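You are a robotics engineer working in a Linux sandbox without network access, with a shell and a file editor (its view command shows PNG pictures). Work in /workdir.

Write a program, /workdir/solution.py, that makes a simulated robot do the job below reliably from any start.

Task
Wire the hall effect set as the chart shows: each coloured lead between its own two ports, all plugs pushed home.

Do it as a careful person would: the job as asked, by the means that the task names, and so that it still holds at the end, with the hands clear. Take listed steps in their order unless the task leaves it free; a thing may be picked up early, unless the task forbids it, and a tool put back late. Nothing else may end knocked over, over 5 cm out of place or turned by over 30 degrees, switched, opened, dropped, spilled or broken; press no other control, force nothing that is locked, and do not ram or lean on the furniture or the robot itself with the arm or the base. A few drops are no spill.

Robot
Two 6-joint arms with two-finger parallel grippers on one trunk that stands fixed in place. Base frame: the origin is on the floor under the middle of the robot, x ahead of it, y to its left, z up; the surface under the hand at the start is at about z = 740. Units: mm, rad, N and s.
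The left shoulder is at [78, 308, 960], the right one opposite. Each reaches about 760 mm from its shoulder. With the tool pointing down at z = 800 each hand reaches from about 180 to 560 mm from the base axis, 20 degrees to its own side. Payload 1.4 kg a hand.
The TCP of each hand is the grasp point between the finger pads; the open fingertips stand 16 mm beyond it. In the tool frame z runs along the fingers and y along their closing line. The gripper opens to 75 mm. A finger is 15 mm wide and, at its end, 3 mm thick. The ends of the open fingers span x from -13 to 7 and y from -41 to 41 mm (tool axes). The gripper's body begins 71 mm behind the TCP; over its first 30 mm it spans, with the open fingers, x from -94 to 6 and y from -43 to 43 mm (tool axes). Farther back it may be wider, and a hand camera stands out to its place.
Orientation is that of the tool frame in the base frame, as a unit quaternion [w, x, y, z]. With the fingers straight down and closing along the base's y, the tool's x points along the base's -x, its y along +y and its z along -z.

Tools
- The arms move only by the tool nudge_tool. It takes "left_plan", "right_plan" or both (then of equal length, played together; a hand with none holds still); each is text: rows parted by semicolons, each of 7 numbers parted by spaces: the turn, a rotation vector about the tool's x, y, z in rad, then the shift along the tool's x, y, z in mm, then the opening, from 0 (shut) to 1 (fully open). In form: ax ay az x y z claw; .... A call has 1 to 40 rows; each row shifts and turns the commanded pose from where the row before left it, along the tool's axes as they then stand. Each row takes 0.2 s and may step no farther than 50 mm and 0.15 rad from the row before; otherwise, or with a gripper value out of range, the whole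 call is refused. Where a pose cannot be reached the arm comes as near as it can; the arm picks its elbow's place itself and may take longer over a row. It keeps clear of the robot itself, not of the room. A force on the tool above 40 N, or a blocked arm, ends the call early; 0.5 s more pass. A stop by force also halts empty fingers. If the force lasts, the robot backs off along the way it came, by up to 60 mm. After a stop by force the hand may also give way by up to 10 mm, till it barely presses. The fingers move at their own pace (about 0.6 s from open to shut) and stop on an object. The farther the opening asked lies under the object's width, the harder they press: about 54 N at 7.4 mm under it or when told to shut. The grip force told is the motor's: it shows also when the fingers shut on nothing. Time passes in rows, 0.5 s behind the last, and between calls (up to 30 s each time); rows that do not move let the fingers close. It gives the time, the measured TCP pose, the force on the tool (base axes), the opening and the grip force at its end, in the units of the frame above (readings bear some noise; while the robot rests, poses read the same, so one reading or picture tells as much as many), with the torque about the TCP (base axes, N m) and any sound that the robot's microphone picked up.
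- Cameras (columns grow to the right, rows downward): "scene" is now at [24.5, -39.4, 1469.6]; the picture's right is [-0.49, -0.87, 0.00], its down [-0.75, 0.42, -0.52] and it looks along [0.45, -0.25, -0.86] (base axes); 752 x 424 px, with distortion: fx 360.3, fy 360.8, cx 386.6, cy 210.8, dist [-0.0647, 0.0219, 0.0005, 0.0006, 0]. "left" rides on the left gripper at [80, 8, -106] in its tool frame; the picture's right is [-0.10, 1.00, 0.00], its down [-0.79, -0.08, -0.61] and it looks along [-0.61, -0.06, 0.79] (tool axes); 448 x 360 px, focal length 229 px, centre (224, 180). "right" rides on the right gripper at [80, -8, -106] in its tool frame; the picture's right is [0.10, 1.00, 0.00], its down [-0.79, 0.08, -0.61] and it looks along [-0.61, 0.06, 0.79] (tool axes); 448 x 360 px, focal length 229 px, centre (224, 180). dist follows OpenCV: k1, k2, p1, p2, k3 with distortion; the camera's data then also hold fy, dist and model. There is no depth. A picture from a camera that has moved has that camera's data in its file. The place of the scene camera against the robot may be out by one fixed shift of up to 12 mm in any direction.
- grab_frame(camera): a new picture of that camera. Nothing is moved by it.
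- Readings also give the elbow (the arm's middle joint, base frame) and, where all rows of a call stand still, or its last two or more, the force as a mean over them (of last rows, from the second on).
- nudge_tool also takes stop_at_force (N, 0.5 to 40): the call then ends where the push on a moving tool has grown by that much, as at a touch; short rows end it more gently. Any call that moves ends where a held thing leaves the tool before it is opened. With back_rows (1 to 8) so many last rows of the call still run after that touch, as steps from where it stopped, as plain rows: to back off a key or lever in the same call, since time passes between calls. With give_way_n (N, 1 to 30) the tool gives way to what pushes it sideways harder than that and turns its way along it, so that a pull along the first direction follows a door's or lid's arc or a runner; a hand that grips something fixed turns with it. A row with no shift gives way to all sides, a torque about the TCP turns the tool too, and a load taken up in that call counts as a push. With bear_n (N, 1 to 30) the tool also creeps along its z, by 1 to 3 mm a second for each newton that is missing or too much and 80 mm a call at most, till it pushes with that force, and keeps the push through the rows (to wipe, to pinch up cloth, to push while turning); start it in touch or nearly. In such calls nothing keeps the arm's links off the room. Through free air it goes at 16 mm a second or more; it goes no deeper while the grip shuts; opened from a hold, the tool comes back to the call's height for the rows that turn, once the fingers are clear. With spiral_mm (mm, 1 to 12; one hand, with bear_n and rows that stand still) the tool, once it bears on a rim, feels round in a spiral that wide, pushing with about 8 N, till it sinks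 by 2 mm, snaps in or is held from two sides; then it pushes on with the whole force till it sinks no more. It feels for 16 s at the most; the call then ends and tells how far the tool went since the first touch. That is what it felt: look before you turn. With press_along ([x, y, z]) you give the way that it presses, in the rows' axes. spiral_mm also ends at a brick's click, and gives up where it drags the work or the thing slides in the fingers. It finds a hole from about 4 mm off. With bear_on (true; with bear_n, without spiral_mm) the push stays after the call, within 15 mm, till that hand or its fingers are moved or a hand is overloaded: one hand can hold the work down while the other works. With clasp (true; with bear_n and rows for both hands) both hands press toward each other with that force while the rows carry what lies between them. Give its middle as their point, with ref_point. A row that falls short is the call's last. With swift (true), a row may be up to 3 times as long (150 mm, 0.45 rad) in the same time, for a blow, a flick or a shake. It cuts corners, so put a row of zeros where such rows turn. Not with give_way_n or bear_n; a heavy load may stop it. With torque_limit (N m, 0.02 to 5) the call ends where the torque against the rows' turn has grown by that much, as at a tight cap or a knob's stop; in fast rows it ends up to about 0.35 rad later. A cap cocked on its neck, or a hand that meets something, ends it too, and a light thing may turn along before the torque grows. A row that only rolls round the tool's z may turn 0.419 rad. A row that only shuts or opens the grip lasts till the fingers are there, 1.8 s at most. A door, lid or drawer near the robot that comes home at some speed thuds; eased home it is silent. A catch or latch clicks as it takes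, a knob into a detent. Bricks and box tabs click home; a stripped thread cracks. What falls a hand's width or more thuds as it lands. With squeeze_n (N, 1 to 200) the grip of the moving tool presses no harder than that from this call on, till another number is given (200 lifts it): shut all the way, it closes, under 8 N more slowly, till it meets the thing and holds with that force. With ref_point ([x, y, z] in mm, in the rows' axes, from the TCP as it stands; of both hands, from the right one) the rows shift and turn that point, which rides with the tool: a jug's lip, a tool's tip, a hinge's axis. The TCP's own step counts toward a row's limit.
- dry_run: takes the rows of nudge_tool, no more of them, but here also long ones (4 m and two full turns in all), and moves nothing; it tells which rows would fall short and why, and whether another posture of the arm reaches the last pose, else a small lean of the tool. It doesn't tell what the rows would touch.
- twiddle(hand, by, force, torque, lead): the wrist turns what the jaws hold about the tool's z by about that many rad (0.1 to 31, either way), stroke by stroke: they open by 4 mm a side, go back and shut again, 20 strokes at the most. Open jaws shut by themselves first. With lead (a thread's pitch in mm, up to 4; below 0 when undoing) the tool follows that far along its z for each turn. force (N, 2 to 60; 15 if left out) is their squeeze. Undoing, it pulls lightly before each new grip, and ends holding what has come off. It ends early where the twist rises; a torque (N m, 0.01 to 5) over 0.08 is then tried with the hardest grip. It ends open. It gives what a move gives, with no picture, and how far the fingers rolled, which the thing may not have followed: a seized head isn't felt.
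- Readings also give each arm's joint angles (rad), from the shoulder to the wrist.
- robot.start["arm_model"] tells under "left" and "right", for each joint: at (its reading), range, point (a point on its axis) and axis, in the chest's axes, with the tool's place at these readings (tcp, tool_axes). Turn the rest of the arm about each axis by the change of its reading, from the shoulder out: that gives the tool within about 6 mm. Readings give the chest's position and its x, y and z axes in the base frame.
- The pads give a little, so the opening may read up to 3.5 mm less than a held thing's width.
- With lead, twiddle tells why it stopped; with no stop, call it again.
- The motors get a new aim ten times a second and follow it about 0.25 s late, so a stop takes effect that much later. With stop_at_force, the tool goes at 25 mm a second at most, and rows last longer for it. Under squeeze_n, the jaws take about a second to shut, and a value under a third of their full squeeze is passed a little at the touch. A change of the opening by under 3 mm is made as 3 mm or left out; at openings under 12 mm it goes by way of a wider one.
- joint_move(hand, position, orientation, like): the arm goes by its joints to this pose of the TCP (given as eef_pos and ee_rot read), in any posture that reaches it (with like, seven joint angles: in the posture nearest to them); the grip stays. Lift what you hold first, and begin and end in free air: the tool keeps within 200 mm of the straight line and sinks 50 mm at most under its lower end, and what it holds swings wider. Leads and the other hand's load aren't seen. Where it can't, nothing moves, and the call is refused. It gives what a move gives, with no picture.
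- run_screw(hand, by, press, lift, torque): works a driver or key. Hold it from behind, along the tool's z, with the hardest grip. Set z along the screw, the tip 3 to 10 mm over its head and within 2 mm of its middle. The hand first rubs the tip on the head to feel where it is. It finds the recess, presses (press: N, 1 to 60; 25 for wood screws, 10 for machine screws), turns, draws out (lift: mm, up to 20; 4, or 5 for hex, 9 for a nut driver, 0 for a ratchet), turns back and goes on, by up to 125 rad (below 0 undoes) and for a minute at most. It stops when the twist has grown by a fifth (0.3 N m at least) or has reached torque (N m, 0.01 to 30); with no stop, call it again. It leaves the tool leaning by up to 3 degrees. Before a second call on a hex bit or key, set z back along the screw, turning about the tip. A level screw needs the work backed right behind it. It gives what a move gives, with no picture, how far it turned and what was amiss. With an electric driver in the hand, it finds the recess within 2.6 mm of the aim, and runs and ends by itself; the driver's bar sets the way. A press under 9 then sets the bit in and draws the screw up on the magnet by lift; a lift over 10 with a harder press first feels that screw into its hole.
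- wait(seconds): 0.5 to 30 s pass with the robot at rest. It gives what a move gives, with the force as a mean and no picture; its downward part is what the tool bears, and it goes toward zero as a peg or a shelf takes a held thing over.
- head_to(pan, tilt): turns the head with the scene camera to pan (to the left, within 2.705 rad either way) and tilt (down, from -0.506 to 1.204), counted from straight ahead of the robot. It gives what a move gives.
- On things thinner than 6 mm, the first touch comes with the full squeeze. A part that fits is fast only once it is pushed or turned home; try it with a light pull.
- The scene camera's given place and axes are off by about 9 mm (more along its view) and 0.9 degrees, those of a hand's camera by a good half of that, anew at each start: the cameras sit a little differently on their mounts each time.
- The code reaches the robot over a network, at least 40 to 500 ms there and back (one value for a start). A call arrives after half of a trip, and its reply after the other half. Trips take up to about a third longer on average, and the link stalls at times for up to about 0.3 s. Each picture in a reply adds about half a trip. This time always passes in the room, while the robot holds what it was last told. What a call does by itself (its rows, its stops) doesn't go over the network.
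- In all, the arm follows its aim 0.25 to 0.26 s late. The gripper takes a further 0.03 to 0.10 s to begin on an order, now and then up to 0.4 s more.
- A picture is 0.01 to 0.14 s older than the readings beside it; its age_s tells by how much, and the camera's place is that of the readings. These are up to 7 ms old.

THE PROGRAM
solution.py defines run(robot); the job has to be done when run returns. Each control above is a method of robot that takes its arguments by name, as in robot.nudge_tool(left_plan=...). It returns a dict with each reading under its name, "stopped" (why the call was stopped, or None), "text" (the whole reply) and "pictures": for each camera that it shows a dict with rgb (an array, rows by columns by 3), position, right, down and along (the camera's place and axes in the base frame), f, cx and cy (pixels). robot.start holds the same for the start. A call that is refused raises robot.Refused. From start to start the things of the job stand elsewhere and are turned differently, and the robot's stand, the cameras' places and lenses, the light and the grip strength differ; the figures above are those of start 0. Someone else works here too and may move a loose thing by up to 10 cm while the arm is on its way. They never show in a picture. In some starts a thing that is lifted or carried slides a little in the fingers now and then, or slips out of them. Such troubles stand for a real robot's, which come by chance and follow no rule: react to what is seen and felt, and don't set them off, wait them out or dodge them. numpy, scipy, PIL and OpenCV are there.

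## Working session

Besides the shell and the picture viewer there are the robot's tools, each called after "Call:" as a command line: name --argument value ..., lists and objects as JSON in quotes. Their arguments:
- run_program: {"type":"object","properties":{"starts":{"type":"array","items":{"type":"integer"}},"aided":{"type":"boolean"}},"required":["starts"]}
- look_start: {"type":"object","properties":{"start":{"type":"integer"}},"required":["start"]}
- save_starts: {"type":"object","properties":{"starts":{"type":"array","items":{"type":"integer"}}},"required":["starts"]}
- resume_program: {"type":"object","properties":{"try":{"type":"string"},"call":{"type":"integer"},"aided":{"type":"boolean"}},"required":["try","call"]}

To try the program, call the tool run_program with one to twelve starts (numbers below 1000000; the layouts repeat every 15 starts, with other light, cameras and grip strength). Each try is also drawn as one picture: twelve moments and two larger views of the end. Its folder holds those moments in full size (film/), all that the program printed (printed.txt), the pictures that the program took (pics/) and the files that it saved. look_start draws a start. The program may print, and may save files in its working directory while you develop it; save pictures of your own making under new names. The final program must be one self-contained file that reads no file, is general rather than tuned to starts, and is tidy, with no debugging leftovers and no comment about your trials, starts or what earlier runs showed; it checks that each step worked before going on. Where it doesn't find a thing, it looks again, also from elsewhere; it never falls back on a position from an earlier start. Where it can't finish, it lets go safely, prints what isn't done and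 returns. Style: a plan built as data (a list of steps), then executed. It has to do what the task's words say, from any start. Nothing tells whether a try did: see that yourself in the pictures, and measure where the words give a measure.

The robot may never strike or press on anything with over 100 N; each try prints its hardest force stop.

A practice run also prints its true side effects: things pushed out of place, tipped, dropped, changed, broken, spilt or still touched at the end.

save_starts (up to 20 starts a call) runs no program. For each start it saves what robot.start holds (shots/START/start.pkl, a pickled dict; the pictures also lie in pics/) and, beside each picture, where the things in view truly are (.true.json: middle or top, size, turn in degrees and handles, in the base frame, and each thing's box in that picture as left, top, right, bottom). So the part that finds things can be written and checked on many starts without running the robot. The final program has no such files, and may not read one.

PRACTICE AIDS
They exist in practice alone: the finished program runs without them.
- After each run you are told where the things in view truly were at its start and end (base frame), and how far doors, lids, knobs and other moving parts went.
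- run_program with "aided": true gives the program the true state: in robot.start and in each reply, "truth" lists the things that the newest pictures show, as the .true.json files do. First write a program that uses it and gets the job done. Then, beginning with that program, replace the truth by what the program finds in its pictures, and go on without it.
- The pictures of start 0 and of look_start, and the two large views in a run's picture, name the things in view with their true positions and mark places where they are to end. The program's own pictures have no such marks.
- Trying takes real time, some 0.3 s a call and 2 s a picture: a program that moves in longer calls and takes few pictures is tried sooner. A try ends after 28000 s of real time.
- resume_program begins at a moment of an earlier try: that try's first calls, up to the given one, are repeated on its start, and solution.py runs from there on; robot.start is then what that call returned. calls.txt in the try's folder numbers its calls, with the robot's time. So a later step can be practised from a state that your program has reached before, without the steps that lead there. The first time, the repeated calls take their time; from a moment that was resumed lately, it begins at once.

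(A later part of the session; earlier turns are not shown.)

Call:
run_program --starts '[100,101,102,103,104,105,106,107,108,109,110,111]'

```text
start 100: the program ran to its end; ended at 753 s after 464 calls; force stops 1, the hardest at 40 N; side effects: none; picture: runs/035_start100/film.png
truly, at the start (base frame, mm): blue lead middle [351.0, 282.0, 743.0]; blue plug middle [472.0, 290.0, 745.0], turned -106.0 degrees; blue plug middle [448.0, 209.0, 745.0], turned -106.0 degrees; red lead middle [325.0, 125.0, 743.0]; red plug middle [438.0, 172.0, 745.0], turned -88.0 degrees; red plug middle [441.0, 87.0, 745.0], turned -88.0 degrees; white lead middle [250.0, -80.0, 743.0]; white plug middle [372.0, -83.0, 745.0], turned -113.0 degrees; white plug middle [340.0, -163.0, 745.0], turned -112.0 degrees; black lead middle [332.0, -53.0, 743.0]; black plug middle [447.0, -12.0, 745.0], turned -91.0 degrees; black plug middle [445.0, -97.0, 745.0], turned -90.0 degrees; yellow lead middle [276.0, -269.0, 743.0]; yellow plug middle [396.0, -292.0, 745.0], turned -121.0 degrees; yellow plug middle [351.0, -364.0, 745.0], turned -121.0 degrees; green lead middle [319.0, -498.0, 743.0]
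truly, at the end (base frame, mm): blue lead middle [407.0, -267.0, 759.0]; blue plug middle [493.0, -355.0, 776.0], turned -90.0 degrees; blue plug middle [492.0, -178.0, 776.0], turned -90.0 degrees; red lead middle [387.0, 50.0, 758.0]; red plug middle [493.0, 135.0, 776.0], turned -90.0 degrees; red plug middle [493.0, -43.0, 776.0], turned -90.0 degrees; white lead middle [407.0, -320.0, 762.0]; white plug middle [493.0, -400.0, 776.0], turned -91.0 degrees; white plug middle [493.0, -223.0, 776.0], turned -91.0 degrees; black lead middle [393.0, -23.0, 756.0]; black plug middle [493.0, 90.0, 776.0], turned -90.0 degrees; black plug middle [493.0, -133.0, 776.0], turned -90.0 degrees; yellow lead middle [393.0, -199.0, 758.0]; yellow plug middle [493.0, -88.0, 776.0], turned -90.0 degrees; yellow plug middle [493.0, -310.0, 776.0], turned -90.0 degrees; green lead middle [389.0, 99.0, 767.0]
green lead: the green plug at -160, 237, turned 67 lies too close to another cord
green lead: the green plug at -160, 237, turned 67 lies too close to another cord
white lead: the white plug at -136, 63, turned 47 lies too close to another cord

start 101: the program ran to its end; ended at 1606 s after 912 calls; force stops 3, the hardest at 40 N; side effects: none; picture: runs/035_start101/film.png
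truly, at the start (base frame, mm): blue lead middle [261.0, 218.0, 742.0]; blue plug middle [379.0, 248.0, 745.0], turned -96.0 degrees; blue plug middle [370.0, 164.0, 745.0], turned -96.0 degrees; red lead middle [378.0, 43.0, 743.0]; red plug middle [500.0, 43.0, 745.0], turned -110.0 degrees; red plug middle [470.0, -37.0, 745.0], turned -110.0 degrees; white lead middle [387.0, -146.0, 743.0]; white plug middle [494.0, -87.0, 745.0], turned -81.0 degrees; white plug middle [507.0, -171.0, 745.0], turned -81.0 degrees; black lead middle [311.0, -117.0, 744.0]; black plug middle [431.0, -140.0, 746.0], turned -122.0 degrees; black plug middle [387.0, -213.0, 746.0], turned -121.0 degrees; yellow lead middle [369.0, -258.0, 745.0]; yellow plug middle [486.0, -233.0, 745.0], turned -98.0 degrees; yellow plug middle [475.0, -317.0, 745.0], turned -98.0 degrees; green lead middle [252.0, -354.0, 742.0]
truly, at the end (base frame, mm): blue lead middle [436.0, -263.0, 759.0]; blue plug middle [543.0, -177.0, 776.0], turned -90.0 degrees; blue plug middle [543.0, -355.0, 776.0], turned -90.0 degrees; red lead middle [436.0, 47.0, 758.0]; red plug middle [543.0, 135.0, 776.0], turned -90.0 degrees; red plug middle [543.0, -43.0, 776.0], turned -90.0 degrees; white lead middle [387.0, -149.0, 743.0]; white plug middle [494.0, -87.0, 746.0], turned -76.0 degrees; white plug middle [507.0, -171.0, 746.0], turned -81.0 degrees; black lead middle [460.0, -56.0, 770.0]; black plug middle [543.0, 90.0, 776.0], turned -91.0 degrees; black plug middle [543.0, -132.0, 776.0], turned -90.0 degrees; yellow lead middle [443.0, -199.0, 759.0]; yellow plug middle [543.0, -88.0, 776.0], turned -90.0 degrees; yellow plug middle [543.0, -310.0, 776.0], turned -90.0 degrees; green lead middle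 [437.0, 95.0, 766.0]
: the fingers closed to 0.0 mm on the white cord at -330, -27, turned -91
white lead: the white plug at -319, -176, turned -84 is not there
white lead: the white cord at -232, -420, turned 5 is not there
white lead: the white cord at -320, -118, turned -86 is not there
white lead: the white plug at -65, -411, turned 13 is not there
white lead: the white cord at -166, -420, turned -5 is not there
white lead: the white cord at -316, -318, turned 90 is not there
white lead: the white plug at -319, -341, turned -89 is not there
white lead: the white plug at -321, -138, turned 96 is not there
white lead: the white plug at -319, -267, turned -85 is not there
white lead: the fingers closed to 0.0 mm on the white cord at -331, 2, turned -92
white lead: the white cord at -318, -377, turned 94 is not there
white lead: the white plug at 36, -408, turned 13 is not there
white lead: the white plug at -321, -19, turned 86 is not there
white lead: the white cord at -316, -398, turned 91 is not there
white lead: the white plug at 14, -408, turned 12 is not there
white lead: the white plug at -318, -296, turned -86 is not there
white lead: the fingers closed to 0.0 mm on the white cord at -333, -225, turned 86
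white lead: the white plug at -319, -206, turned 85 is not there
white lead: the white cord at -188, -417, turned -4 is not there
white lead: the white cord at -315, -443, turned 95 is not there
white lead: the white plug at -107, -415, turned -168 is not there
white lead: the white cord at -30, -412, turned 3 is not there
white lead: the white plug at 72, -408, turned 2 is not there
white lead: the white cord at -305, -421, turned 26 is not there
white lead: the white cord at -254, -424, turned 5 is not there
white lead: the white cord at -211, -418, turned 5 is not there
white lead: the white plug at -321, -30, turned 86 is not there
white lead: the white plug at -86, -412, turned 12 is not there
white lead: the fingers closed to 0.0 mm on the white cord at -333, -226, turned 86
white lead: the fingers closed to 0.0 mm on the white cord at -333, -247, turned 86
white lead: the fingers closed to 0.0 mm on the white cord at -333, -247, turned 86
white lead: the white cord at -146, -417, turned -4 is not there
white lead: the white plug at -320, -97, turned 86 is not there
white lead: the fingers closed to 0.0 mm on the white cord at -331, -318, turned 90
Not done: the white lead is not plugged into port PROBE.
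Not done: the white lead is not plugged into port FIELD.

start 102: the program ran to its end; ended at 744 s after 445 calls; force stops 0; side effects: none; picture: runs/035_start102/film.png
truly, at the start (base frame, mm): blue lead middle [327.0, 316.0, 743.0]; blue plug middle [442.0, 357.0, 745.0], turned -91.0 degrees; blue plug middle [441.0, 272.0, 745.0], turned -91.0 degrees; red lead middle [332.0, 160.0, 743.0]; red plug middle [427.0, 237.0, 745.0], turned -71.0 degrees; red plug middle [454.0, 156.0, 745.0], turned -71.0 degrees; white lead middle [300.0, -59.0, 743.0]; white plug middle [401.0, 10.0, 745.0], turned -76.0 degrees; white plug middle [422.0, -73.0, 745.0], turned -76.0 degrees; black lead middle [379.0, -73.0, 743.0]; black plug middle [492.0, -29.0, 745.0], turned -88.0 degrees; black plug middle [495.0, -114.0, 745.0], turned -91.0 degrees; yellow lead middle [329.0, -188.0, 743.0]; yellow plug middle [450.0, -179.0, 745.0], turned -106.0 degrees; yellow plug middle [427.0, -261.0, 745.0], turned -106.0 degrees; green lead middle [254.0, -276.0, 742.0]
truly, at the end (base frame, mm): blue lead middle [491.0, -209.0, 763.0]; blue plug middle [543.0, -255.0, 776.0], turned -90.0 degrees; blue plug middle [543.0, -78.0, 776.0], turned -90.0 degrees; red lead middle [436.0, 148.0, 757.0]; red plug middle [543.0, 235.0, 776.0], turned -90.0 degrees; red plug middle [543.0, 58.0, 776.0], turned -90.0 degrees; white lead middle [436.0, -210.0, 757.0]; white plug middle [543.0, -123.0, 776.0], turned -90.0 degrees; white plug middle [543.0, -300.0, 776.0], turned -90.0 degrees; black lead middle [444.0, 77.0, 756.0]; black plug middle [543.0, 190.0, 776.0], turned -90.0 degrees; black plug middle [543.0, -32.0, 776.0], turned -90.0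 degrees; yellow lead middle [443.0, -99.0, 758.0]; yellow plug middle [543.0, 12.0, 776.0], turned -90.0 degrees; yellow plug middle [543.0, -210.0, 776.0], turned -90.0 degrees; green lead middle [436.0, 189.0, 759.0]

start 103: the program ran to its end; ended at 1142 s after 578 calls; force stops 2, the hardest at 40 N; side effects: none; picture: runs/035_start103/film.png
truly, at the start (base frame, mm): blue lead middle [273.0, 139.0, 742.0]; blue plug middle [345.0, 238.0, 745.0], turned -56.0 degrees; blue plug middle [392.0, 168.0, 745.0], turned -56.0 degrees; red lead middle [379.0, 57.0, 743.0]; red plug middle [471.0, 120.0, 745.0], turned -83.0 degrees; red plug middle [511.0, 38.0, 745.0], turned -79.0 degrees; white lead middle [392.0, 41.0, 743.0]; white plug middle [521.0, 67.0, 745.0], turned -92.0 degrees; white plug middle [490.0, -7.0, 745.0], turned -95.0 degrees; black lead middle [369.0, -70.0, 743.0]; black plug middle [489.0, -93.0, 745.0], turned -121.0 degrees; black plug middle [445.0, -166.0, 745.0], turned -121.0 degrees; yellow lead middle [369.0, -357.0, 743.0]; yellow plug middle [466.0, -284.0, 745.0], turned -68.0 degrees; yellow plug middle [492.0, -364.0, 745.0], turned -76.0 degrees; green lead middle [344.0, -470.0, 743.0]
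truly, at the end (base frame, mm): blue lead middle [437.0, -272.0, 769.0]; blue plug middle [543.0, -355.0, 776.0], turned 90.0 degrees; blue plug middle [543.0, -178.0, 776.0], turned -90.0 degrees; red lead middle [436.0, 47.0, 757.0]; red plug middle [543.0, 135.0, 776.0], turned -90.0 degrees; red plug middle [543.0, -43.0, 776.0], turned -90.0 degrees; white lead middle [439.0, -306.0, 758.0]; white plug middle [543.0, -400.0, 776.0], turned 90.0 degrees; white plug middle [543.0, -223.0, 776.0], turned -90.0 degrees; black lead middle [443.0, -22.0, 761.0]; black plug middle [543.0, 90.0, 776.0], turned -90.0 degrees; black plug middle [543.0, -133.0, 776.0], turned -90.0 degrees; yellow lead middle [450.0, -187.0, 766.0]; yellow plug middle [543.0, -310.0, 776.0], turned -90.0 degrees; yellow plug middle [543.0, -88.0, 776.0], turned 90.0 degrees; green lead middle [452.0, 92.0, 773.0]
white lead: the plug stands in port FIELD short of home
white lead: the plug did not go into port FIELD as it was held
yellow lead: the yellow plug at -90, -254, turned 18 lies too close to another cord
yellow lead: the hand is held back by 70 mm
green lead: left arm: stopped in row 13 (left hand): the force on the tool passed its limit at 40 N (the readings are from after the stop); the commanded pose is now the measured one
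black lead: the black plug at -165, 138, turned 22 lies too close to another cord

start 104: the program ran to its end; ended at 962 s after 513 calls; force stops 0; side effects: none; picture: runs/035_start104/film.png
truly, at the start (base frame, mm): blue lead middle [259.0, 91.0, 742.0]; blue plug middle [338.0, 184.0, 745.0], turned -61.0 degrees; blue plug middle [380.0, 110.0, 745.0], turned -61.0 degrees; red lead middle [293.0, -35.0, 744.0]; red plug middle [392.0, 35.0, 745.0], turned -75.0 degrees; red plug middle [415.0, -47.0, 745.0], turned -76.0 degrees; white lead middle [351.0, -49.0, 743.0]; white plug middle [468.0, -10.0, 745.0], turned -92.0 degrees; white plug middle [463.0, -95.0, 745.0], turned -92.0 degrees; black lead middle [388.0, -243.0, 743.0]; black plug middle [509.0, -223.0, 745.0], turned -101.0 degrees; black plug middle [492.0, -307.0, 745.0], turned -100.0 degrees; yellow lead middle [308.0, -212.0, 743.0]; yellow plug middle [427.0, -180.0, 745.0], turned -94.0 degrees; yellow plug middle [418.0, -264.0, 745.0], turned -99.0 degrees; green lead middle [249.0, -418.0, 742.0]
truly, at the end (base frame, mm): blue lead middle [438.0, -273.0, 765.0]; blue plug middle [543.0, -355.0, 775.0], turned 91.0 degrees; blue plug middle [543.0, -178.0, 776.0], turned -90.0 degrees; red lead middle [438.0, 43.0, 755.0]; red plug middle [543.0, 135.0, 776.0], turned -90.0 degrees; red plug middle [543.0, -43.0, 776.0], turned -90.0 degrees; white lead middle [437.0, -310.0, 755.0]; white plug middle [543.0, -223.0, 776.0], turned -90.0 degrees; white plug middle [543.0, -400.0, 776.0], turned -90.0 degrees; black lead middle [443.0, -21.0, 756.0]; black plug middle [543.0, 90.0, 776.0], turned -90.0 degrees; black plug middle [543.0, -133.0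, 776.0], turned -90.0 degrees; yellow lead middle [443.0, -199.0, 758.0]; yellow plug middle [543.0, -88.0, 776.0], turned -90.0 degrees; yellow plug middle [543.0, -310.0, 776.0], turned -90.0 degrees; green lead middle [450.0, 93.0, 773.0]

start 105: the program ran to its end; ended at 1821 s after 1136 calls; force stops 15, the hardest at 46 N; side effects: none; picture: runs/035_start105/film.png
truly, at the start (base frame, mm): blue lead middle [335.0, 130.0, 743.0]; blue plug middle [448.0, 176.0, 745.0], turned -88.0 degrees; blue plug middle [450.0, 91.0, 745.0], turned -88.0 degrees; red lead middle [342.0, 29.0, 743.0]; red plug middle [463.0, 48.0, 745.0], turned -101.0 degrees; red plug middle [446.0, -35.0, 745.0], turned -101.0 degrees; white lead middle [318.0, -25.0, 743.0]; white plug middle [436.0, 4.0, 745.0], turned -97.0 degrees; white plug middle [426.0, -81.0, 745.0], turned -97.0 degrees; black lead middle [395.0, -143.0, 743.0]; black plug middle [510.0, -101.0, 745.0], turned -91.0 degrees; black plug middle [509.0, -186.0, 745.0], turned -91.0 degrees; yellow lead middle [289.0, -243.0, 743.0]; yellow plug middle [408.0, -271.0, 745.0], turned -124.0 degrees; yellow plug middle [361.0, -342.0, 746.0], turned -123.0 degrees; green lead middle [376.0, -367.0, 743.0]
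truly, at the end (base frame, mm): blue lead middle [444.0, -250.0, 790.0]; blue plug middle [543.0, -355.0, 776.0], turned 90.0 degrees; blue plug middle [543.0, -178.0, 776.0], turned -90.0 degrees; red lead middle [447.0, 24.0, 771.0]; red plug middle [542.0, -43.0, 776.0], turned 90.0 degrees; red plug middle [543.0, 135.0, 776.0], turned -90.0 degrees; white lead middle [372.0, -120.0, 751.0]; white plug middle [402.0, -131.0, 748.0], turned -156.0 degrees; white plug middle [413.0, -61.0, 746.0], turned -92.0 degrees; black lead middle [455.0, -11.0, 778.0]; black plug middle [543.0, 90.0, 776.0], turned -90.0 degrees; black plug middle [542.0, -133.0, 776.0], turned -90.0 degrees; yellow lead middle [446.0, -208.0, 781.0]; yellow plug middle [543.0, -310.0, 776.0], turned 90.0 degrees; yellow plug middle [543.0, -88.0, 776.0], turned 90.0 degrees; green lead middle [435.0, 88.0, 770.0]
se is now the measured one
white lead: the hand is held back by 54 mm
white lead: right arm: stopped in row 9 (right hand): the force on the tool passed its limit at 40 N (the readings are from after the stop); the commanded pose is now the measured one
white lead: left arm cannot reach [-137.   19.   31.]
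white lead: the plug stands in port PROBE short of home
white lead: the cord has left the fingers
white lead: the fingers closed to 0.0 mm on the white cord at -81, -274, turned -16
white lead: the white plug at -145, -194, turned 98 cannot be taken as it lies
white lead: the white plug at -144, -194, turned 98 cannot be taken as it lies
white lead: right arm: stopped in row 10 (right hand): the force on the tool passed its limit at 46 N (the readings are from after the stop); the commanded pose is now the measured one
white lead: the white plug at -182, -249, turned -96 lies too close to another cord
white lead: right arm: stopped in row 20 (right hand): the force on the tool passed its limit at 44 N (the readings are from after the stop); the commanded pose is now the measured one
white lead: the plug did not go into port FIELD as it was held
white lead: the white plug at -166, -201, turned -6 lies too close to another cord
white lead: the white plug at -156, -140, turned 55 lies too close to another cord
white lead: the white plug at -156, -140, turned 54 lies too close to another cord
white lead: the fingers closed to 5.9 mm on the white plug at -77, -145, turned -115
white lead: the fingers closed to 5.3 mm on the white plug at -79, -143, turned -113
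white lead: the white plug at -40, -167, turned -54 is not there
white lead: the fingers closed to 5.9 mm on the white plug at -80, -144, turned -110
white lead: the white plug at -41, -170, turned -54 is not there
white lead: the white plug at -85, -153, turned -103 lies too close to another cord
white lead: right arm: stopped in row 19 (right hand): the force on the tool passed its limit at 43 N (the readings are from after the stop); the commanded pose is now the measured one
white lead: the white plug at -105, -152, turned -74 lies too close to another cord
white lead: the white plug at -100, -203, turned -22 is not there
white lead: the white plug at -105, -152, turned -74 lies too close to another cord
white lead: the white plug at -105, -152, turned -75 lies too close to another cord
Not done: the white lead is not plugged into port PROBE.
Not done: the white lead is not plugged into port FIELD.

start 106: the program ran to its end; ended at 734 s after 461 calls; force stops 2, the hardest at 40 N; side effects: none; picture: runs/035_start106/film.png
truly, at the start (base frame, mm): blue lead middle [303.0, 270.0, 743.0]; blue plug middle [404.0, 339.0, 745.0], turned -76.0 degrees; blue plug middle [424.0, 256.0, 745.0], turned -76.0 degrees; red lead middle [293.0, 134.0, 743.0]; red plug middle [390.0, 207.0, 745.0], turned -74.0 degrees; red plug middle [414.0, 125.0, 745.0], turned -74.0 degrees; white lead middle [299.0, 14.0, 743.0]; white plug middle [415.0, 51.0, 745.0], turned -93.0 degrees; white plug middle [412.0, -34.0, 745.0], turned -93.0 degrees; black lead middle [253.0, -126.0, 743.0]; black plug middle [370.0, -88.0, 745.0], turned -92.0 degrees; black plug middle [366.0, -173.0, 745.0], turned -92.0 degrees; yellow lead middle [321.0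, -278.0, 743.0]; yellow plug middle [438.0, -242.0, 745.0], turned -93.0 degrees; yellow plug middle [433.0, -327.0, 745.0], turned -93.0 degrees; green lead middle [328.0, -394.0, 743.0]
truly, at the end (base frame, mm): blue lead middle [461.0, -249.0, 785.0]; blue plug middle [493.0, -128.0, 776.0], turned -90.0 degrees; blue plug middle [493.0, -305.0, 776.0], turned 89.0 degrees; red lead middle [388.0, 93.0, 757.0]; red plug middle [493.0, 185.0, 776.0], turned -90.0 degrees; red plug middle [493.0, 7.0, 776.0], turned -90.0 degrees; white lead middle [388.0, -267.0, 766.0]; white plug middle [493.0, -350.0, 776.0], turned 90.0 degrees; white plug middle [493.0, -173.0, 776.0], turned -90.0 degrees; black lead middle [404.0, 36.0, 769.0]; black plug middle [493.0, -82.0, 776.0], turned -90.0 degrees; black plug middle [493.0, 140.0, 776.0], turned -89.0 degrees; yellow lead middle [394.0, -153.0, 758.0]; yellow plug middle [493.0, -38.0, 776.0], turned -90.0 degrees; yellow plug middle [493.0, -260.0, 776.0], turned -90.0 degrees; green lead middle [420.0, 142.0, 762.0]
red lead: right arm: stopped in row 13 (right hand): the arm was blocked; the commanded pose is now the measured one
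red lead: right arm: stopped in row 9 (right hand): the force on the tool passed its limit at 40 N (the readings are from after the stop); the commanded pose is now the measured one

start 107: the program ran to its end; ended at 1358 s after 778 calls; force stops 5, the hardest at 40 N; side effects: none; picture: runs/035_start107/film.png
truly, at the start (base frame, mm): blue lead middle [269.0, 215.0, 742.0]; blue plug middle [370.0, 283.0, 745.0], turned -77.0 degrees; blue plug middle [390.0, 200.0, 745.0], turned -77.0 degrees; red lead middle [337.0, 72.0, 743.0]; red plug middle [436.0, 144.0, 745.0], turned -72.0 degrees; red plug middle [459.0, 64.0, 745.0], turned -79.0 degrees; white lead middle [366.0, 59.0, 743.0]; white plug middle [481.0, 103.0, 745.0], turned -90.0 degrees; white plug middle [480.0, 18.0, 745.0], turned -85.0 degrees; black lead middle [385.0, -69.0, 743.0]; black plug middle [494.0, -15.0, 745.0], turned -84.0 degrees; black plug middle [503.0, -99.0, 745.0], turned -84.0 degrees; yellow lead middle [309.0, -154.0, 743.0]; yellow plug middle [431.0, -154.0, 745.0], turned -110.0 degrees; yellow plug middle [402.0, -233.0, 745.0], turned -110.0 degrees; green lead middle [321.0, -292.0, 743.0]
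truly, at the end (base frame, mm): blue lead middle [437.0, -158.0, 772.0]; blue plug middle [543.0, -77.0, 776.0], turned -90.0 degrees; blue plug middle [543.0, -255.0, 776.0], turned 91.0 degrees; red lead middle [437.0, 151.0, 762.0]; red plug middle [543.0, 58.0, 776.0], turned 90.0 degrees; red plug middle [543.0, 235.0, 776.0], turned 90.0 degrees; white lead middle [437.0, -212.0, 759.0]; white plug middle [543.0, -300.0, 776.0], turned 90.0 degrees; white plug middle [543.0, -123.0, 776.0], turned 90.0 degrees; black lead middle [452.0, 82.0, 764.0]; black plug middle [543.0, 190.0, 776.0], turned 90.0 degrees; black plug middle [543.0, -32.0, 776.0], turned -90.0 degrees; yellow lead middle [444.0, -94.0, 761.0]; yellow plug middle [543.0, -210.0, 776.0], turned -90.0 degrees; yellow plug middle [543.0, 13.0, 776.0], turned 90.0 degrees; green lead middle [466.0, 194.0, 769.0]
black lead: the black plug at -23, 56, turned 38 is not there
black lead: the black plug at -135, -9, turned -5 is not there
black lead: the hand is held back by 42 mm
white lead: the white plug at -77, 112, turned 0 lies too close to another cord
white lead: the hand is held back by 26 mm
white lead: the plug did not go into port PROBE as it was held
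red lead: the red plug at -90, 62, turned 11 lies too close to another cord
red lead: the red plug at -122, 152, turned 17 lies too close to another cord
red lead: the red plug at -91, 62, turned 11 lies too close to another cord
red lead: right arm: stopped in row 14 (right hand): the arm was blocked; the commanded pose is now the measured one
red lead: the red plug at -123, 34, turned 6 lies too close to another cord
red lead: the red plug at -123, 34, turned 5 lies too close to another cord
red lead: right arm: stopped in row 16 (right hand): the arm was blocked; the commanded pose is now the measured one
red lead: the plug stands in port 1 short of home

start 108: the program ran to its end; ended at 1221 s after 605 calls; force stops 3, the hardest at 40 N; side effects: none; picture: runs/035_start108/film.png
truly, at the start (base frame, mm): blue lead middle [238.0, 185.0, 741.0]; blue plug middle [329.0, 267.0, 745.0], turned -68.0 degrees; blue plug middle [360.0, 189.0, 745.0], turned -68.0 degrees; red lead middle [347.0, 87.0, 743.0]; red plug middle [460.0, 133.0, 745.0], turned -88.0 degrees; red plug middle [463.0, 48.0, 745.0], turned -88.0 degrees; white lead middle [318.0, -42.0, 743.0]; white plug middle [436.0, 4.0, 745.0], turned -85.0 degrees; white plug middle [428.0, -79.0, 745.0], turned -87.0 degrees; black lead middle [357.0, -64.0, 743.0]; black plug middle [478.0, -45.0, 745.0], turned -102.0 degrees; black plug middle [459.0, -129.0, 745.0], turned -98.0 degrees; yellow lead middle [329.0, -241.0, 743.0]; yellow plug middle [440.0, -190.0, 745.0], turned -86.0 degrees; yellow plug middle [447.0, -275.0, 745.0], turned -86.0 degrees; green lead middle [337.0, -288.0, 743.0]
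truly, at the end (base frame, mm): blue lead middle [435.0, -167.0, 779.0]; blue plug middle [543.0, -78.0, 776.0], turned -90.0 degrees; blue plug middle [543.0, -255.0, 776.0], turned -90.0 degrees; red lead middle [436.0, 148.0, 756.0]; red plug middle [543.0, 235.0, 776.0], turned -90.0 degrees; red plug middle [543.0, 58.0, 776.0], turned -90.0 degrees; white lead middle [452.0, -211.0, 770.0]; white plug middle [543.0, -123.0, 776.0], turned 90.0 degrees; white plug middle [543.0, -300.0, 776.0], turned 85.0 degrees; black lead middle [452.0, 67.0, 770.0]; black plug middle [543.0, 190.0, 776.0], turned -89.0 degrees; black plug middle [543.0, -32.0, 776.0], turned -90.0 degrees; yellow lead middle [445.0, -94.0, 770.0]; yellow plug middle [543.0, -210.0, 776.0], turned -90.0 degrees; yellow plug middle [543.0, 12.0, 776.0], turned 90.0 degrees; green lead middle [458.0, 197.0, 767.0]
white lead: left arm: stopped in row 16 (left hand): the force on the tool passed its limit at 40 N (the readings are from after the stop); the commanded pose is now the measured one
white lead: the white plug at -208, 67, turned 6 is not there
white lead: the white plug at -149, 46, turned -27 is not there
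white lead: the white plug at -119, -167, turned -72 lies too close to another cord
white lead: the white plug at -119, -167, turned -73 lies too close to another cord
white lead: the white plug at -128, -103, turned 30 is not there
white lead: the white plug at -168, -138, turned 179 is not there
white lead: the white cord at -101, -105, turned 158 lies too close to another cord
white lead: the white plug at -146, -81, turned 152 is not there

start 109: the program ran to its end; ended at 1182 s after 718 calls; force stops 0; side effects: none; picture: runs/035_start109/film.png
truly, at the start (base frame, mm): blue lead middle [286.0, 178.0, 743.0]; blue plug middle [386.0, 239.0, 745.0], turned -79.0 degrees; blue plug middle [413.0, 157.0, 745.0], turned -83.0 degrees; red lead middle [288.0, 158.0, 743.0]; red plug middle [407.0, 188.0, 745.0], turned -96.0 degrees; red plug middle [397.0, 104.0, 745.0], turned -97.0 degrees; white lead middle [302.0, -41.0, 743.0]; white plug middle [379.0, 54.0, 745.0], turned -59.0 degrees; white plug middle [422.0, -20.0, 745.0], turned -59.0 degrees; black lead middle [303.0, -154.0, 743.0]; black plug middle [411.0, -97.0, 745.0], turned -83.0 degrees; black plug middle [422.0, -182.0, 745.0], turned -84.0 degrees; yellow lead middle [254.0, -212.0, 744.0]; yellow plug middle [376.0, -225.0, 745.0], turned -115.0 degrees; yellow plug middle [338.0, -301.0, 745.0], turned -117.0 degrees; green lead middle [310.0, -406.0, 743.0]
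truly, at the end (base frame, mm): blue lead middle [413.0, -217.0, 763.0]; blue plug middle [493.0, -128.0, 776.0], turned 90.0 degrees; blue plug middle [493.0, -305.0, 776.0], turned 90.0 degrees; red lead middle [386.0, 96.0, 759.0]; red plug middle [493.0, 185.0, 776.0], turned -90.0 degrees; red plug middle [493.0, 7.0, 776.0], turned -90.0 degrees; white lead middle [415.0, -281.0, 772.0]; white plug middle [493.0, -350.0, 776.0], turned 91.0 degrees; white plug middle [493.0, -173.0, 776.0], turned -90.0 degrees; black lead middle [394.0, 23.0, 760.0]; black plug middle [493.0, 140.0, 776.0], turned -89.0 degrees; black plug middle [493.0, -83.0, 776.0], turned -90.0 degrees; yellow lead middle [392.0, -149.0, 764.0]; yellow plug middle [493.0, -38.0, 776.0], turned -90.0 degrees; yellow plug middle [493.0, -260.0, 776.0], turned -90.0 degrees; green lead middle [403.0, 131.0, 768.0]
blue lead: the plug did not go into port LO as it was held
white lead: the plug did not go into port PROBE as it was held
white lead: no part of it is seen within reach
white lead: no part of it is seen within reach
white lead: no part of it is seen within reach
white lead: no part of it is seen within reach
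white lead: no part of it is seen within reach
white lead: no part of it is seen within reach

start 110: the program ran to its end; ended at 838 s after 509 calls; force stops 0; side effects: none; picture: runs/035_start110/film.png
truly, at the start (base frame, mm): blue lead middle [289.0, 232.0, 743.0]; blue plug middle [400.0, 283.0, 745.0], turned -86.0 degrees; blue plug middle [406.0, 198.0, 745.0], turned -86.0 degrees; red lead middle [384.0, 87.0, 743.0]; red plug middle [494.0, 139.0, 745.0], turned -85.0 degrees; red plug middle [501.0, 54.0, 745.0], turned -85.0 degrees; white lead middle [329.0, -9.0, 743.0]; white plug middle [447.0, 21.0, 745.0], turned -96.0 degrees; white plug middle [438.0, -63.0, 745.0], turned -96.0 degrees; black lead middle [368.0, -184.0, 743.0]; black plug middle [487.0, -153.0, 745.0], turned -96.0 degrees; black plug middle [478.0, -239.0, 745.0], turned -96.0 degrees; yellow lead middle [283.0, -214.0, 743.0]; yellow plug middle [404.0, -196.0, 745.0], turned -102.0 degrees; yellow plug middle [386.0, -279.0, 745.0], turned -102.0 degrees; green lead middle [331.0, -481.0, 743.0]
truly, at the end (base frame, mm): blue lead middle [486.0, -274.0, 763.0]; blue plug middle [543.0, -178.0, 776.0], turned -90.0 degrees; blue plug middle [543.0, -355.0, 776.0], turned -91.0 degrees; red lead middle [436.0, 47.0, 758.0]; red plug middle [543.0, 135.0, 776.0], turned -90.0 degrees; red plug middle [543.0, -43.0, 776.0], turned -90.0 degrees; white lead middle [450.0, -333.0, 766.0]; white plug middle [543.0, -400.0, 776.0], turned 90.0 degrees; white plug middle [543.0, -223.0, 776.0], turned -90.0 degrees; black lead middle [447.0, -19.0, 764.0]; black plug middle [543.0, 90.0, 776.0], turned -90.0 degrees; black plug middle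 [543.0, -133.0, 776.0], turned -90.0 degrees; yellow lead middle [443.0, -196.0, 760.0]; yellow plug middle [543.0, -88.0, 776.0], turned -90.0 degrees; yellow plug middle [543.0, -310.0, 776.0], turned -90.0 degrees; green lead middle [437.0, 96.0, 765.0]
white lead: right arm: stopped in row 21 (right hand): the arm was blocked; the commanded pose is now the measured one
white lead: the white plug at -109, 34, turned -29 is not there
white lead: the white plug at -112, 129, turned -10 cannot be taken as it lies
white lead: the hand is held back by 35 mm
white lead: the white plug at -104, 132, turned -14 lies too close to another cord

start 111: the program ran to its end; ended at 780 s after 508 calls; force stops 0; side effects: none; picture: runs/035_start111/film.png
truly, at the start (base frame, mm): blue lead middle [305.0, 314.0, 741.0]; blue plug middle [425.0, 287.0, 745.0], turned -124.0 degrees; blue plug middle [379.0, 218.0, 745.0], turned -120.0 degrees; red lead middle [329.0, 182.0, 743.0]; red plug middle [451.0, 176.0, 745.0], turned -112.0 degrees; red plug middle [417.0, 98.0, 745.0], turned -113.0 degrees; white lead middle [322.0, 11.0, 743.0]; white plug middle [441.0, 38.0, 745.0], turned -97.0 degrees; white plug middle [430.0, -46.0, 745.0], turned -97.0 degrees; black lead middle [316.0, -164.0, 743.0]; black plug middle [432.0, -124.0, 745.0], turned -91.0 degrees; black plug middle [430.0, -209.0, 745.0], turned -91.0 degrees; yellow lead middle [273.0, -330.0, 743.0]; yellow plug middle [390.0, -293.0, 745.0], turned -93.0 degrees; yellow plug middle [386.0, -378.0, 745.0], turned -93.0 degrees; green lead middle [363.0, -535.0, 743.0]
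truly, at the end (base frame, mm): blue lead middle [409.0, -278.0, 766.0]; blue plug middle [493.0, -355.0, 776.0], turned -91.0 degrees; blue plug middle [493.0, -178.0, 776.0], turned -90.0 degrees; red lead middle [389.0, 41.0, 768.0]; red plug middle [493.0, -43.0, 776.0], turned 90.0 degrees; red plug middle [493.0, 135.0, 776.0], turned -90.0 degrees; white lead middle [386.0, -312.0, 761.0]; white plug middle [493.0, -400.0, 776.0], turned 90.0 degrees; white plug middle [493.0, -223.0, 776.0], turned 90.0 degrees; black lead middle [394.0, -16.0, 761.0]; black plug middle [492.0, -133.0, 776.0], turned -90.0 degrees; black plug middle [493.0, 90.0, 776.0], turned 90.0 degrees; yellow lead middle [395.0, -194.0, 763.0]; yellow plug middle [493.0, -310.0, 776.0], turned -90.0 degrees; yellow plug middle [493.0, -88.0, 776.0], turned 90.0 degrees; green lead middle [415.0, 103.0, 760.0]
green lead: the green plug at -140, 226, turned 82 lies too close to another cord
white lead: the plug did not go into port PROBE as it was held
```

```bash
cd /workdir; ls runs/035_start101 runs/035_start101/pics | head -60; cat runs/035_start101/printed.txt | head -40; echo; cat runs/035_start105/printed.txt
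```

```text
runs/035_start101:
calls.txt
film
film.png
pics
printed.txt
solution.py

runs/035_start101/pics:
000_left.json
000_left.png
000_right.json
000_right.png
000_scene.json
000_scene.png
005_scene.json
005_scene.png
008_left.json
008_left.png
012_left.json
012_left.png
016_left.json
016_left.png
019_left.json
019_left.png
023_left.json
023_left.png
026_left.json
026_left.png
031_right.json
031_right.png
035_right.json
035_right.png
039_right.json
039_right.png
042_right.json
042_right.png
046_right.json
046_right.png
049_right.json
049_right.png
053_scene.json
053_scene.png
054_scene.json
054_scene.png
058_right.json
058_right.png
068_right.json
068_right.png
086_scene.json
086_scene.png
090_right.json
090_right.png
099_right.json
099_right.png
114_scene.json
114_scene.png
117_left.json
117_left.png
127_left.json
black lead: the plug did not go into port OUT- as it was held
blue lead: the plug did not go into port 4 as it was held
blue lead: the plug did not go into port LO as it was held
white lead: the white plug at 71, -408, turned 1 is not there
white lead: the white plug at -7, -412, turned -167 is not there
white lead: the white plug at -320, -98, turned 86 is not there
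white lead: the white plug at -321, -197, turned -95 is not there
white lead: the white plug at -321, -138, turned 96 is not there
white lead: the white plug at 24, -411, turned -167 is not there
white lead: the white plug at -59, -411, turned 13 is not there
white lead: the white plug at -318, -295, turned -85 is not there
white lead: the white plug at -107, -412, turned 12 is not there
white lead: the white plug at -319, -340, turned -89 is not there
white lead: the white plug at -87, -412, turned 12 is not there
white lead: the white plug at -319, -269, turned -86 is not there
white lead: the white cord at -30, -414, turned 3 is not there
white lead: the white plug at 72, -408, turned 0 is not there
white lead: the fingers closed to 0.0 mm on the white cord at -333, -167, turned 94
white lead: the fingers closed to 0.0 mm on the white cord at -334, -226, turned 86
white lead: the white cord at -321, -66, turned -94 is not there
white lead: the white plug at -7, -412, turned -167 is not there
white lead: the white cord at -333, -247, turned 86 lies too close to another cord
white lead: the white plug at -320, -97, turned 86 is not there
white lead: the white cord at -132, -416, turned -4 is not there
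white lead: the fingers closed to 0.0 mm on the white cord at -330, -27, turned -91
white lead: the white plug at -319, -176, turned -84 is not there
white lead: the white cord at -232, -420, turned 5 is not there
white lead: the white cord at -320, -118, turned -86 is not there
white lead: the white plug at -65, -411, turned 13 is not there
white lead: the white cord at -166, -420, turned -5 is not there
white lead: the white cord at -316, -318, turned 90 is not there
white lead: the white plug at -319, -341, turned -89 is not there
white lead: the white plug at -321, -138, turned 96 is not there
white lead: the white plug at -319, -267, turned -85 is not there
white lead: the fingers closed to 0.0 mm on the white cord at -331, 2, turned -92
white lead: the white cord at -318, -377, turned 94 is not there
white lead: the white plug at 36, -408, turned 13 is not there
white lead: the white plug at -321, -19, turned 86 is not there
white lead: the white cord at -316, -398, turned 91 is not there
white lead: the white plug at 14, -408, turned 12 is not there

white lead: right arm: stopped in row 21 (right hand): the arm was blocked; the commanded pose is now the measured one
white lead: the white plug at -69, 66, turned -22 lies too close to another cord
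white lead: the white plug at -78, 74, turned -15 is not there
white lead: the white cord at -105, 74, turned -19 lies too close to another cord
white lead: the white plug at -151, 93, turned 155 lies too close to another cord
white lead: the white cord at -104, 73, turned -19 lies too close to another cord
white lead: the white plug at -151, 92, turned 157 lies too close to another cord
white lead: the white cord at -126, 82, turned -21 lies too close to another cord
white lead: the white cord at -125, 84, turned -19 lies too close to another cord
white lead: the white cord at -101, 76, turned 163 cannot be taken as it lies
white lead: left arm: stopped in row 9 (left hand): the force on the tool passed its limit at 40 N (the readings are from after the stop); the commanded pose is now the measured one
white lead: the fingers closed to 4.8 mm on the white cord at -139, 84, turned -20
white lead: left arm: stopped in row 9 (left hand): the force on the tool passed its limit at 40 N (the readings are from after the stop); the commanded pose is now the measured one
white lead: the white plug at -31, 69, turned 0 is not there
yellow lead: the plug did not go into port HI as it was held
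white lead: the white plug at -114, 77, turned -21 is not there
white lead: the white plug at -30, 69, turned 0 is not there
white lead: left arm: stopped in row 10 (left hand): the force on the tool passed its limit at 40 N (the readings are from after the stop); the commanded pose is now the measured one
white lead: left arm: stopped in row 9 (left hand): the force on the tool passed its limit at 40 N (the readings are from after the stop); the commanded pose is now the measured one
white lead: the fingers closed to 9.5 mm on the white cord at -162, 89, turned -27
white lead: the hand is held back by 33 mm
white lead: the white plug at -69, 67, turned -14 is not there
white lead: the white plug at -36, 66, turned -2 is not there
white lead: left arm: stopped in row 10 (left hand): the force on the tool passed its limit at 40 N (the readings are from after the stop); the commanded pose is now the measured one
white lead: the hand is held back by 54 mm
white lead: right arm: stopped in row 9 (right hand): the force on the tool passed its limit at 40 N (the readings are from after the stop); the commanded pose is now the measured one
white lead: left arm cannot reach [-137.   19.   31.]
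white lead: the plug stands in port PROBE short of home
white lead: the cord has left the fingers
white lead: the fingers closed to 0.0 mm on the white cord at -81, -274, turned -16
white lead: the white plug at -145, -194, turned 98 cannot be taken as it lies
white lead: the white plug at -144, -194, turned 98 cannot be taken as it lies
white lead: right arm: stopped in row 10 (right hand): the force on the tool passed its limit at 46 N (the readings are from after the stop); the commanded pose is now the measured one
white lead: the white plug at -182, -249, turned -96 lies too close to another cord
white lead: right arm: stopped in row 20 (right hand): the force on the tool passed its limit at 44 N (the readings are from after the stop); the commanded pose is now the measured one
white lead: the plug did not go into port FIELD as it was held
white lead: the white plug at -166, -201, turned -6 lies too close to another cord
white lead: the white plug at -156, -140, turned 55 lies too close to another cord
white lead: the white plug at -156, -140, turned 54 lies too close to another cord
white lead: the fingers closed to 5.9 mm on the white plug at -77, -145, turned -115
white lead: the fingers closed to 5.3 mm on the white plug at -79, -143, turned -113
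white lead: the white plug at -40, -167, turned -54 is not there
white lead: the fingers closed to 5.9 mm on the white plug at -80, -144, turned -110
white lead: the white plug at -41, -170, turned -54 is not there
white lead: the white plug at -85, -153, turned -103 lies too close to another cord
white lead: right arm: stopped in row 19 (right hand): the force on the tool passed its limit at 43 N (the readings are from after the stop); the commanded pose is now the measured one
white lead: the white plug at -105, -152, turned -74 lies too close to another cord
white lead: the white plug at -100, -203, turned -22 is not there
white lead: the white plug at -105, -152, turned -74 lies too close to another cord
white lead: the white plug at -105, -152, turned -75 lies too close to another cord
Not done: the white lead is not plugged into port PROBE.
Not done: the white lead is not plugged into port FIELD.
```

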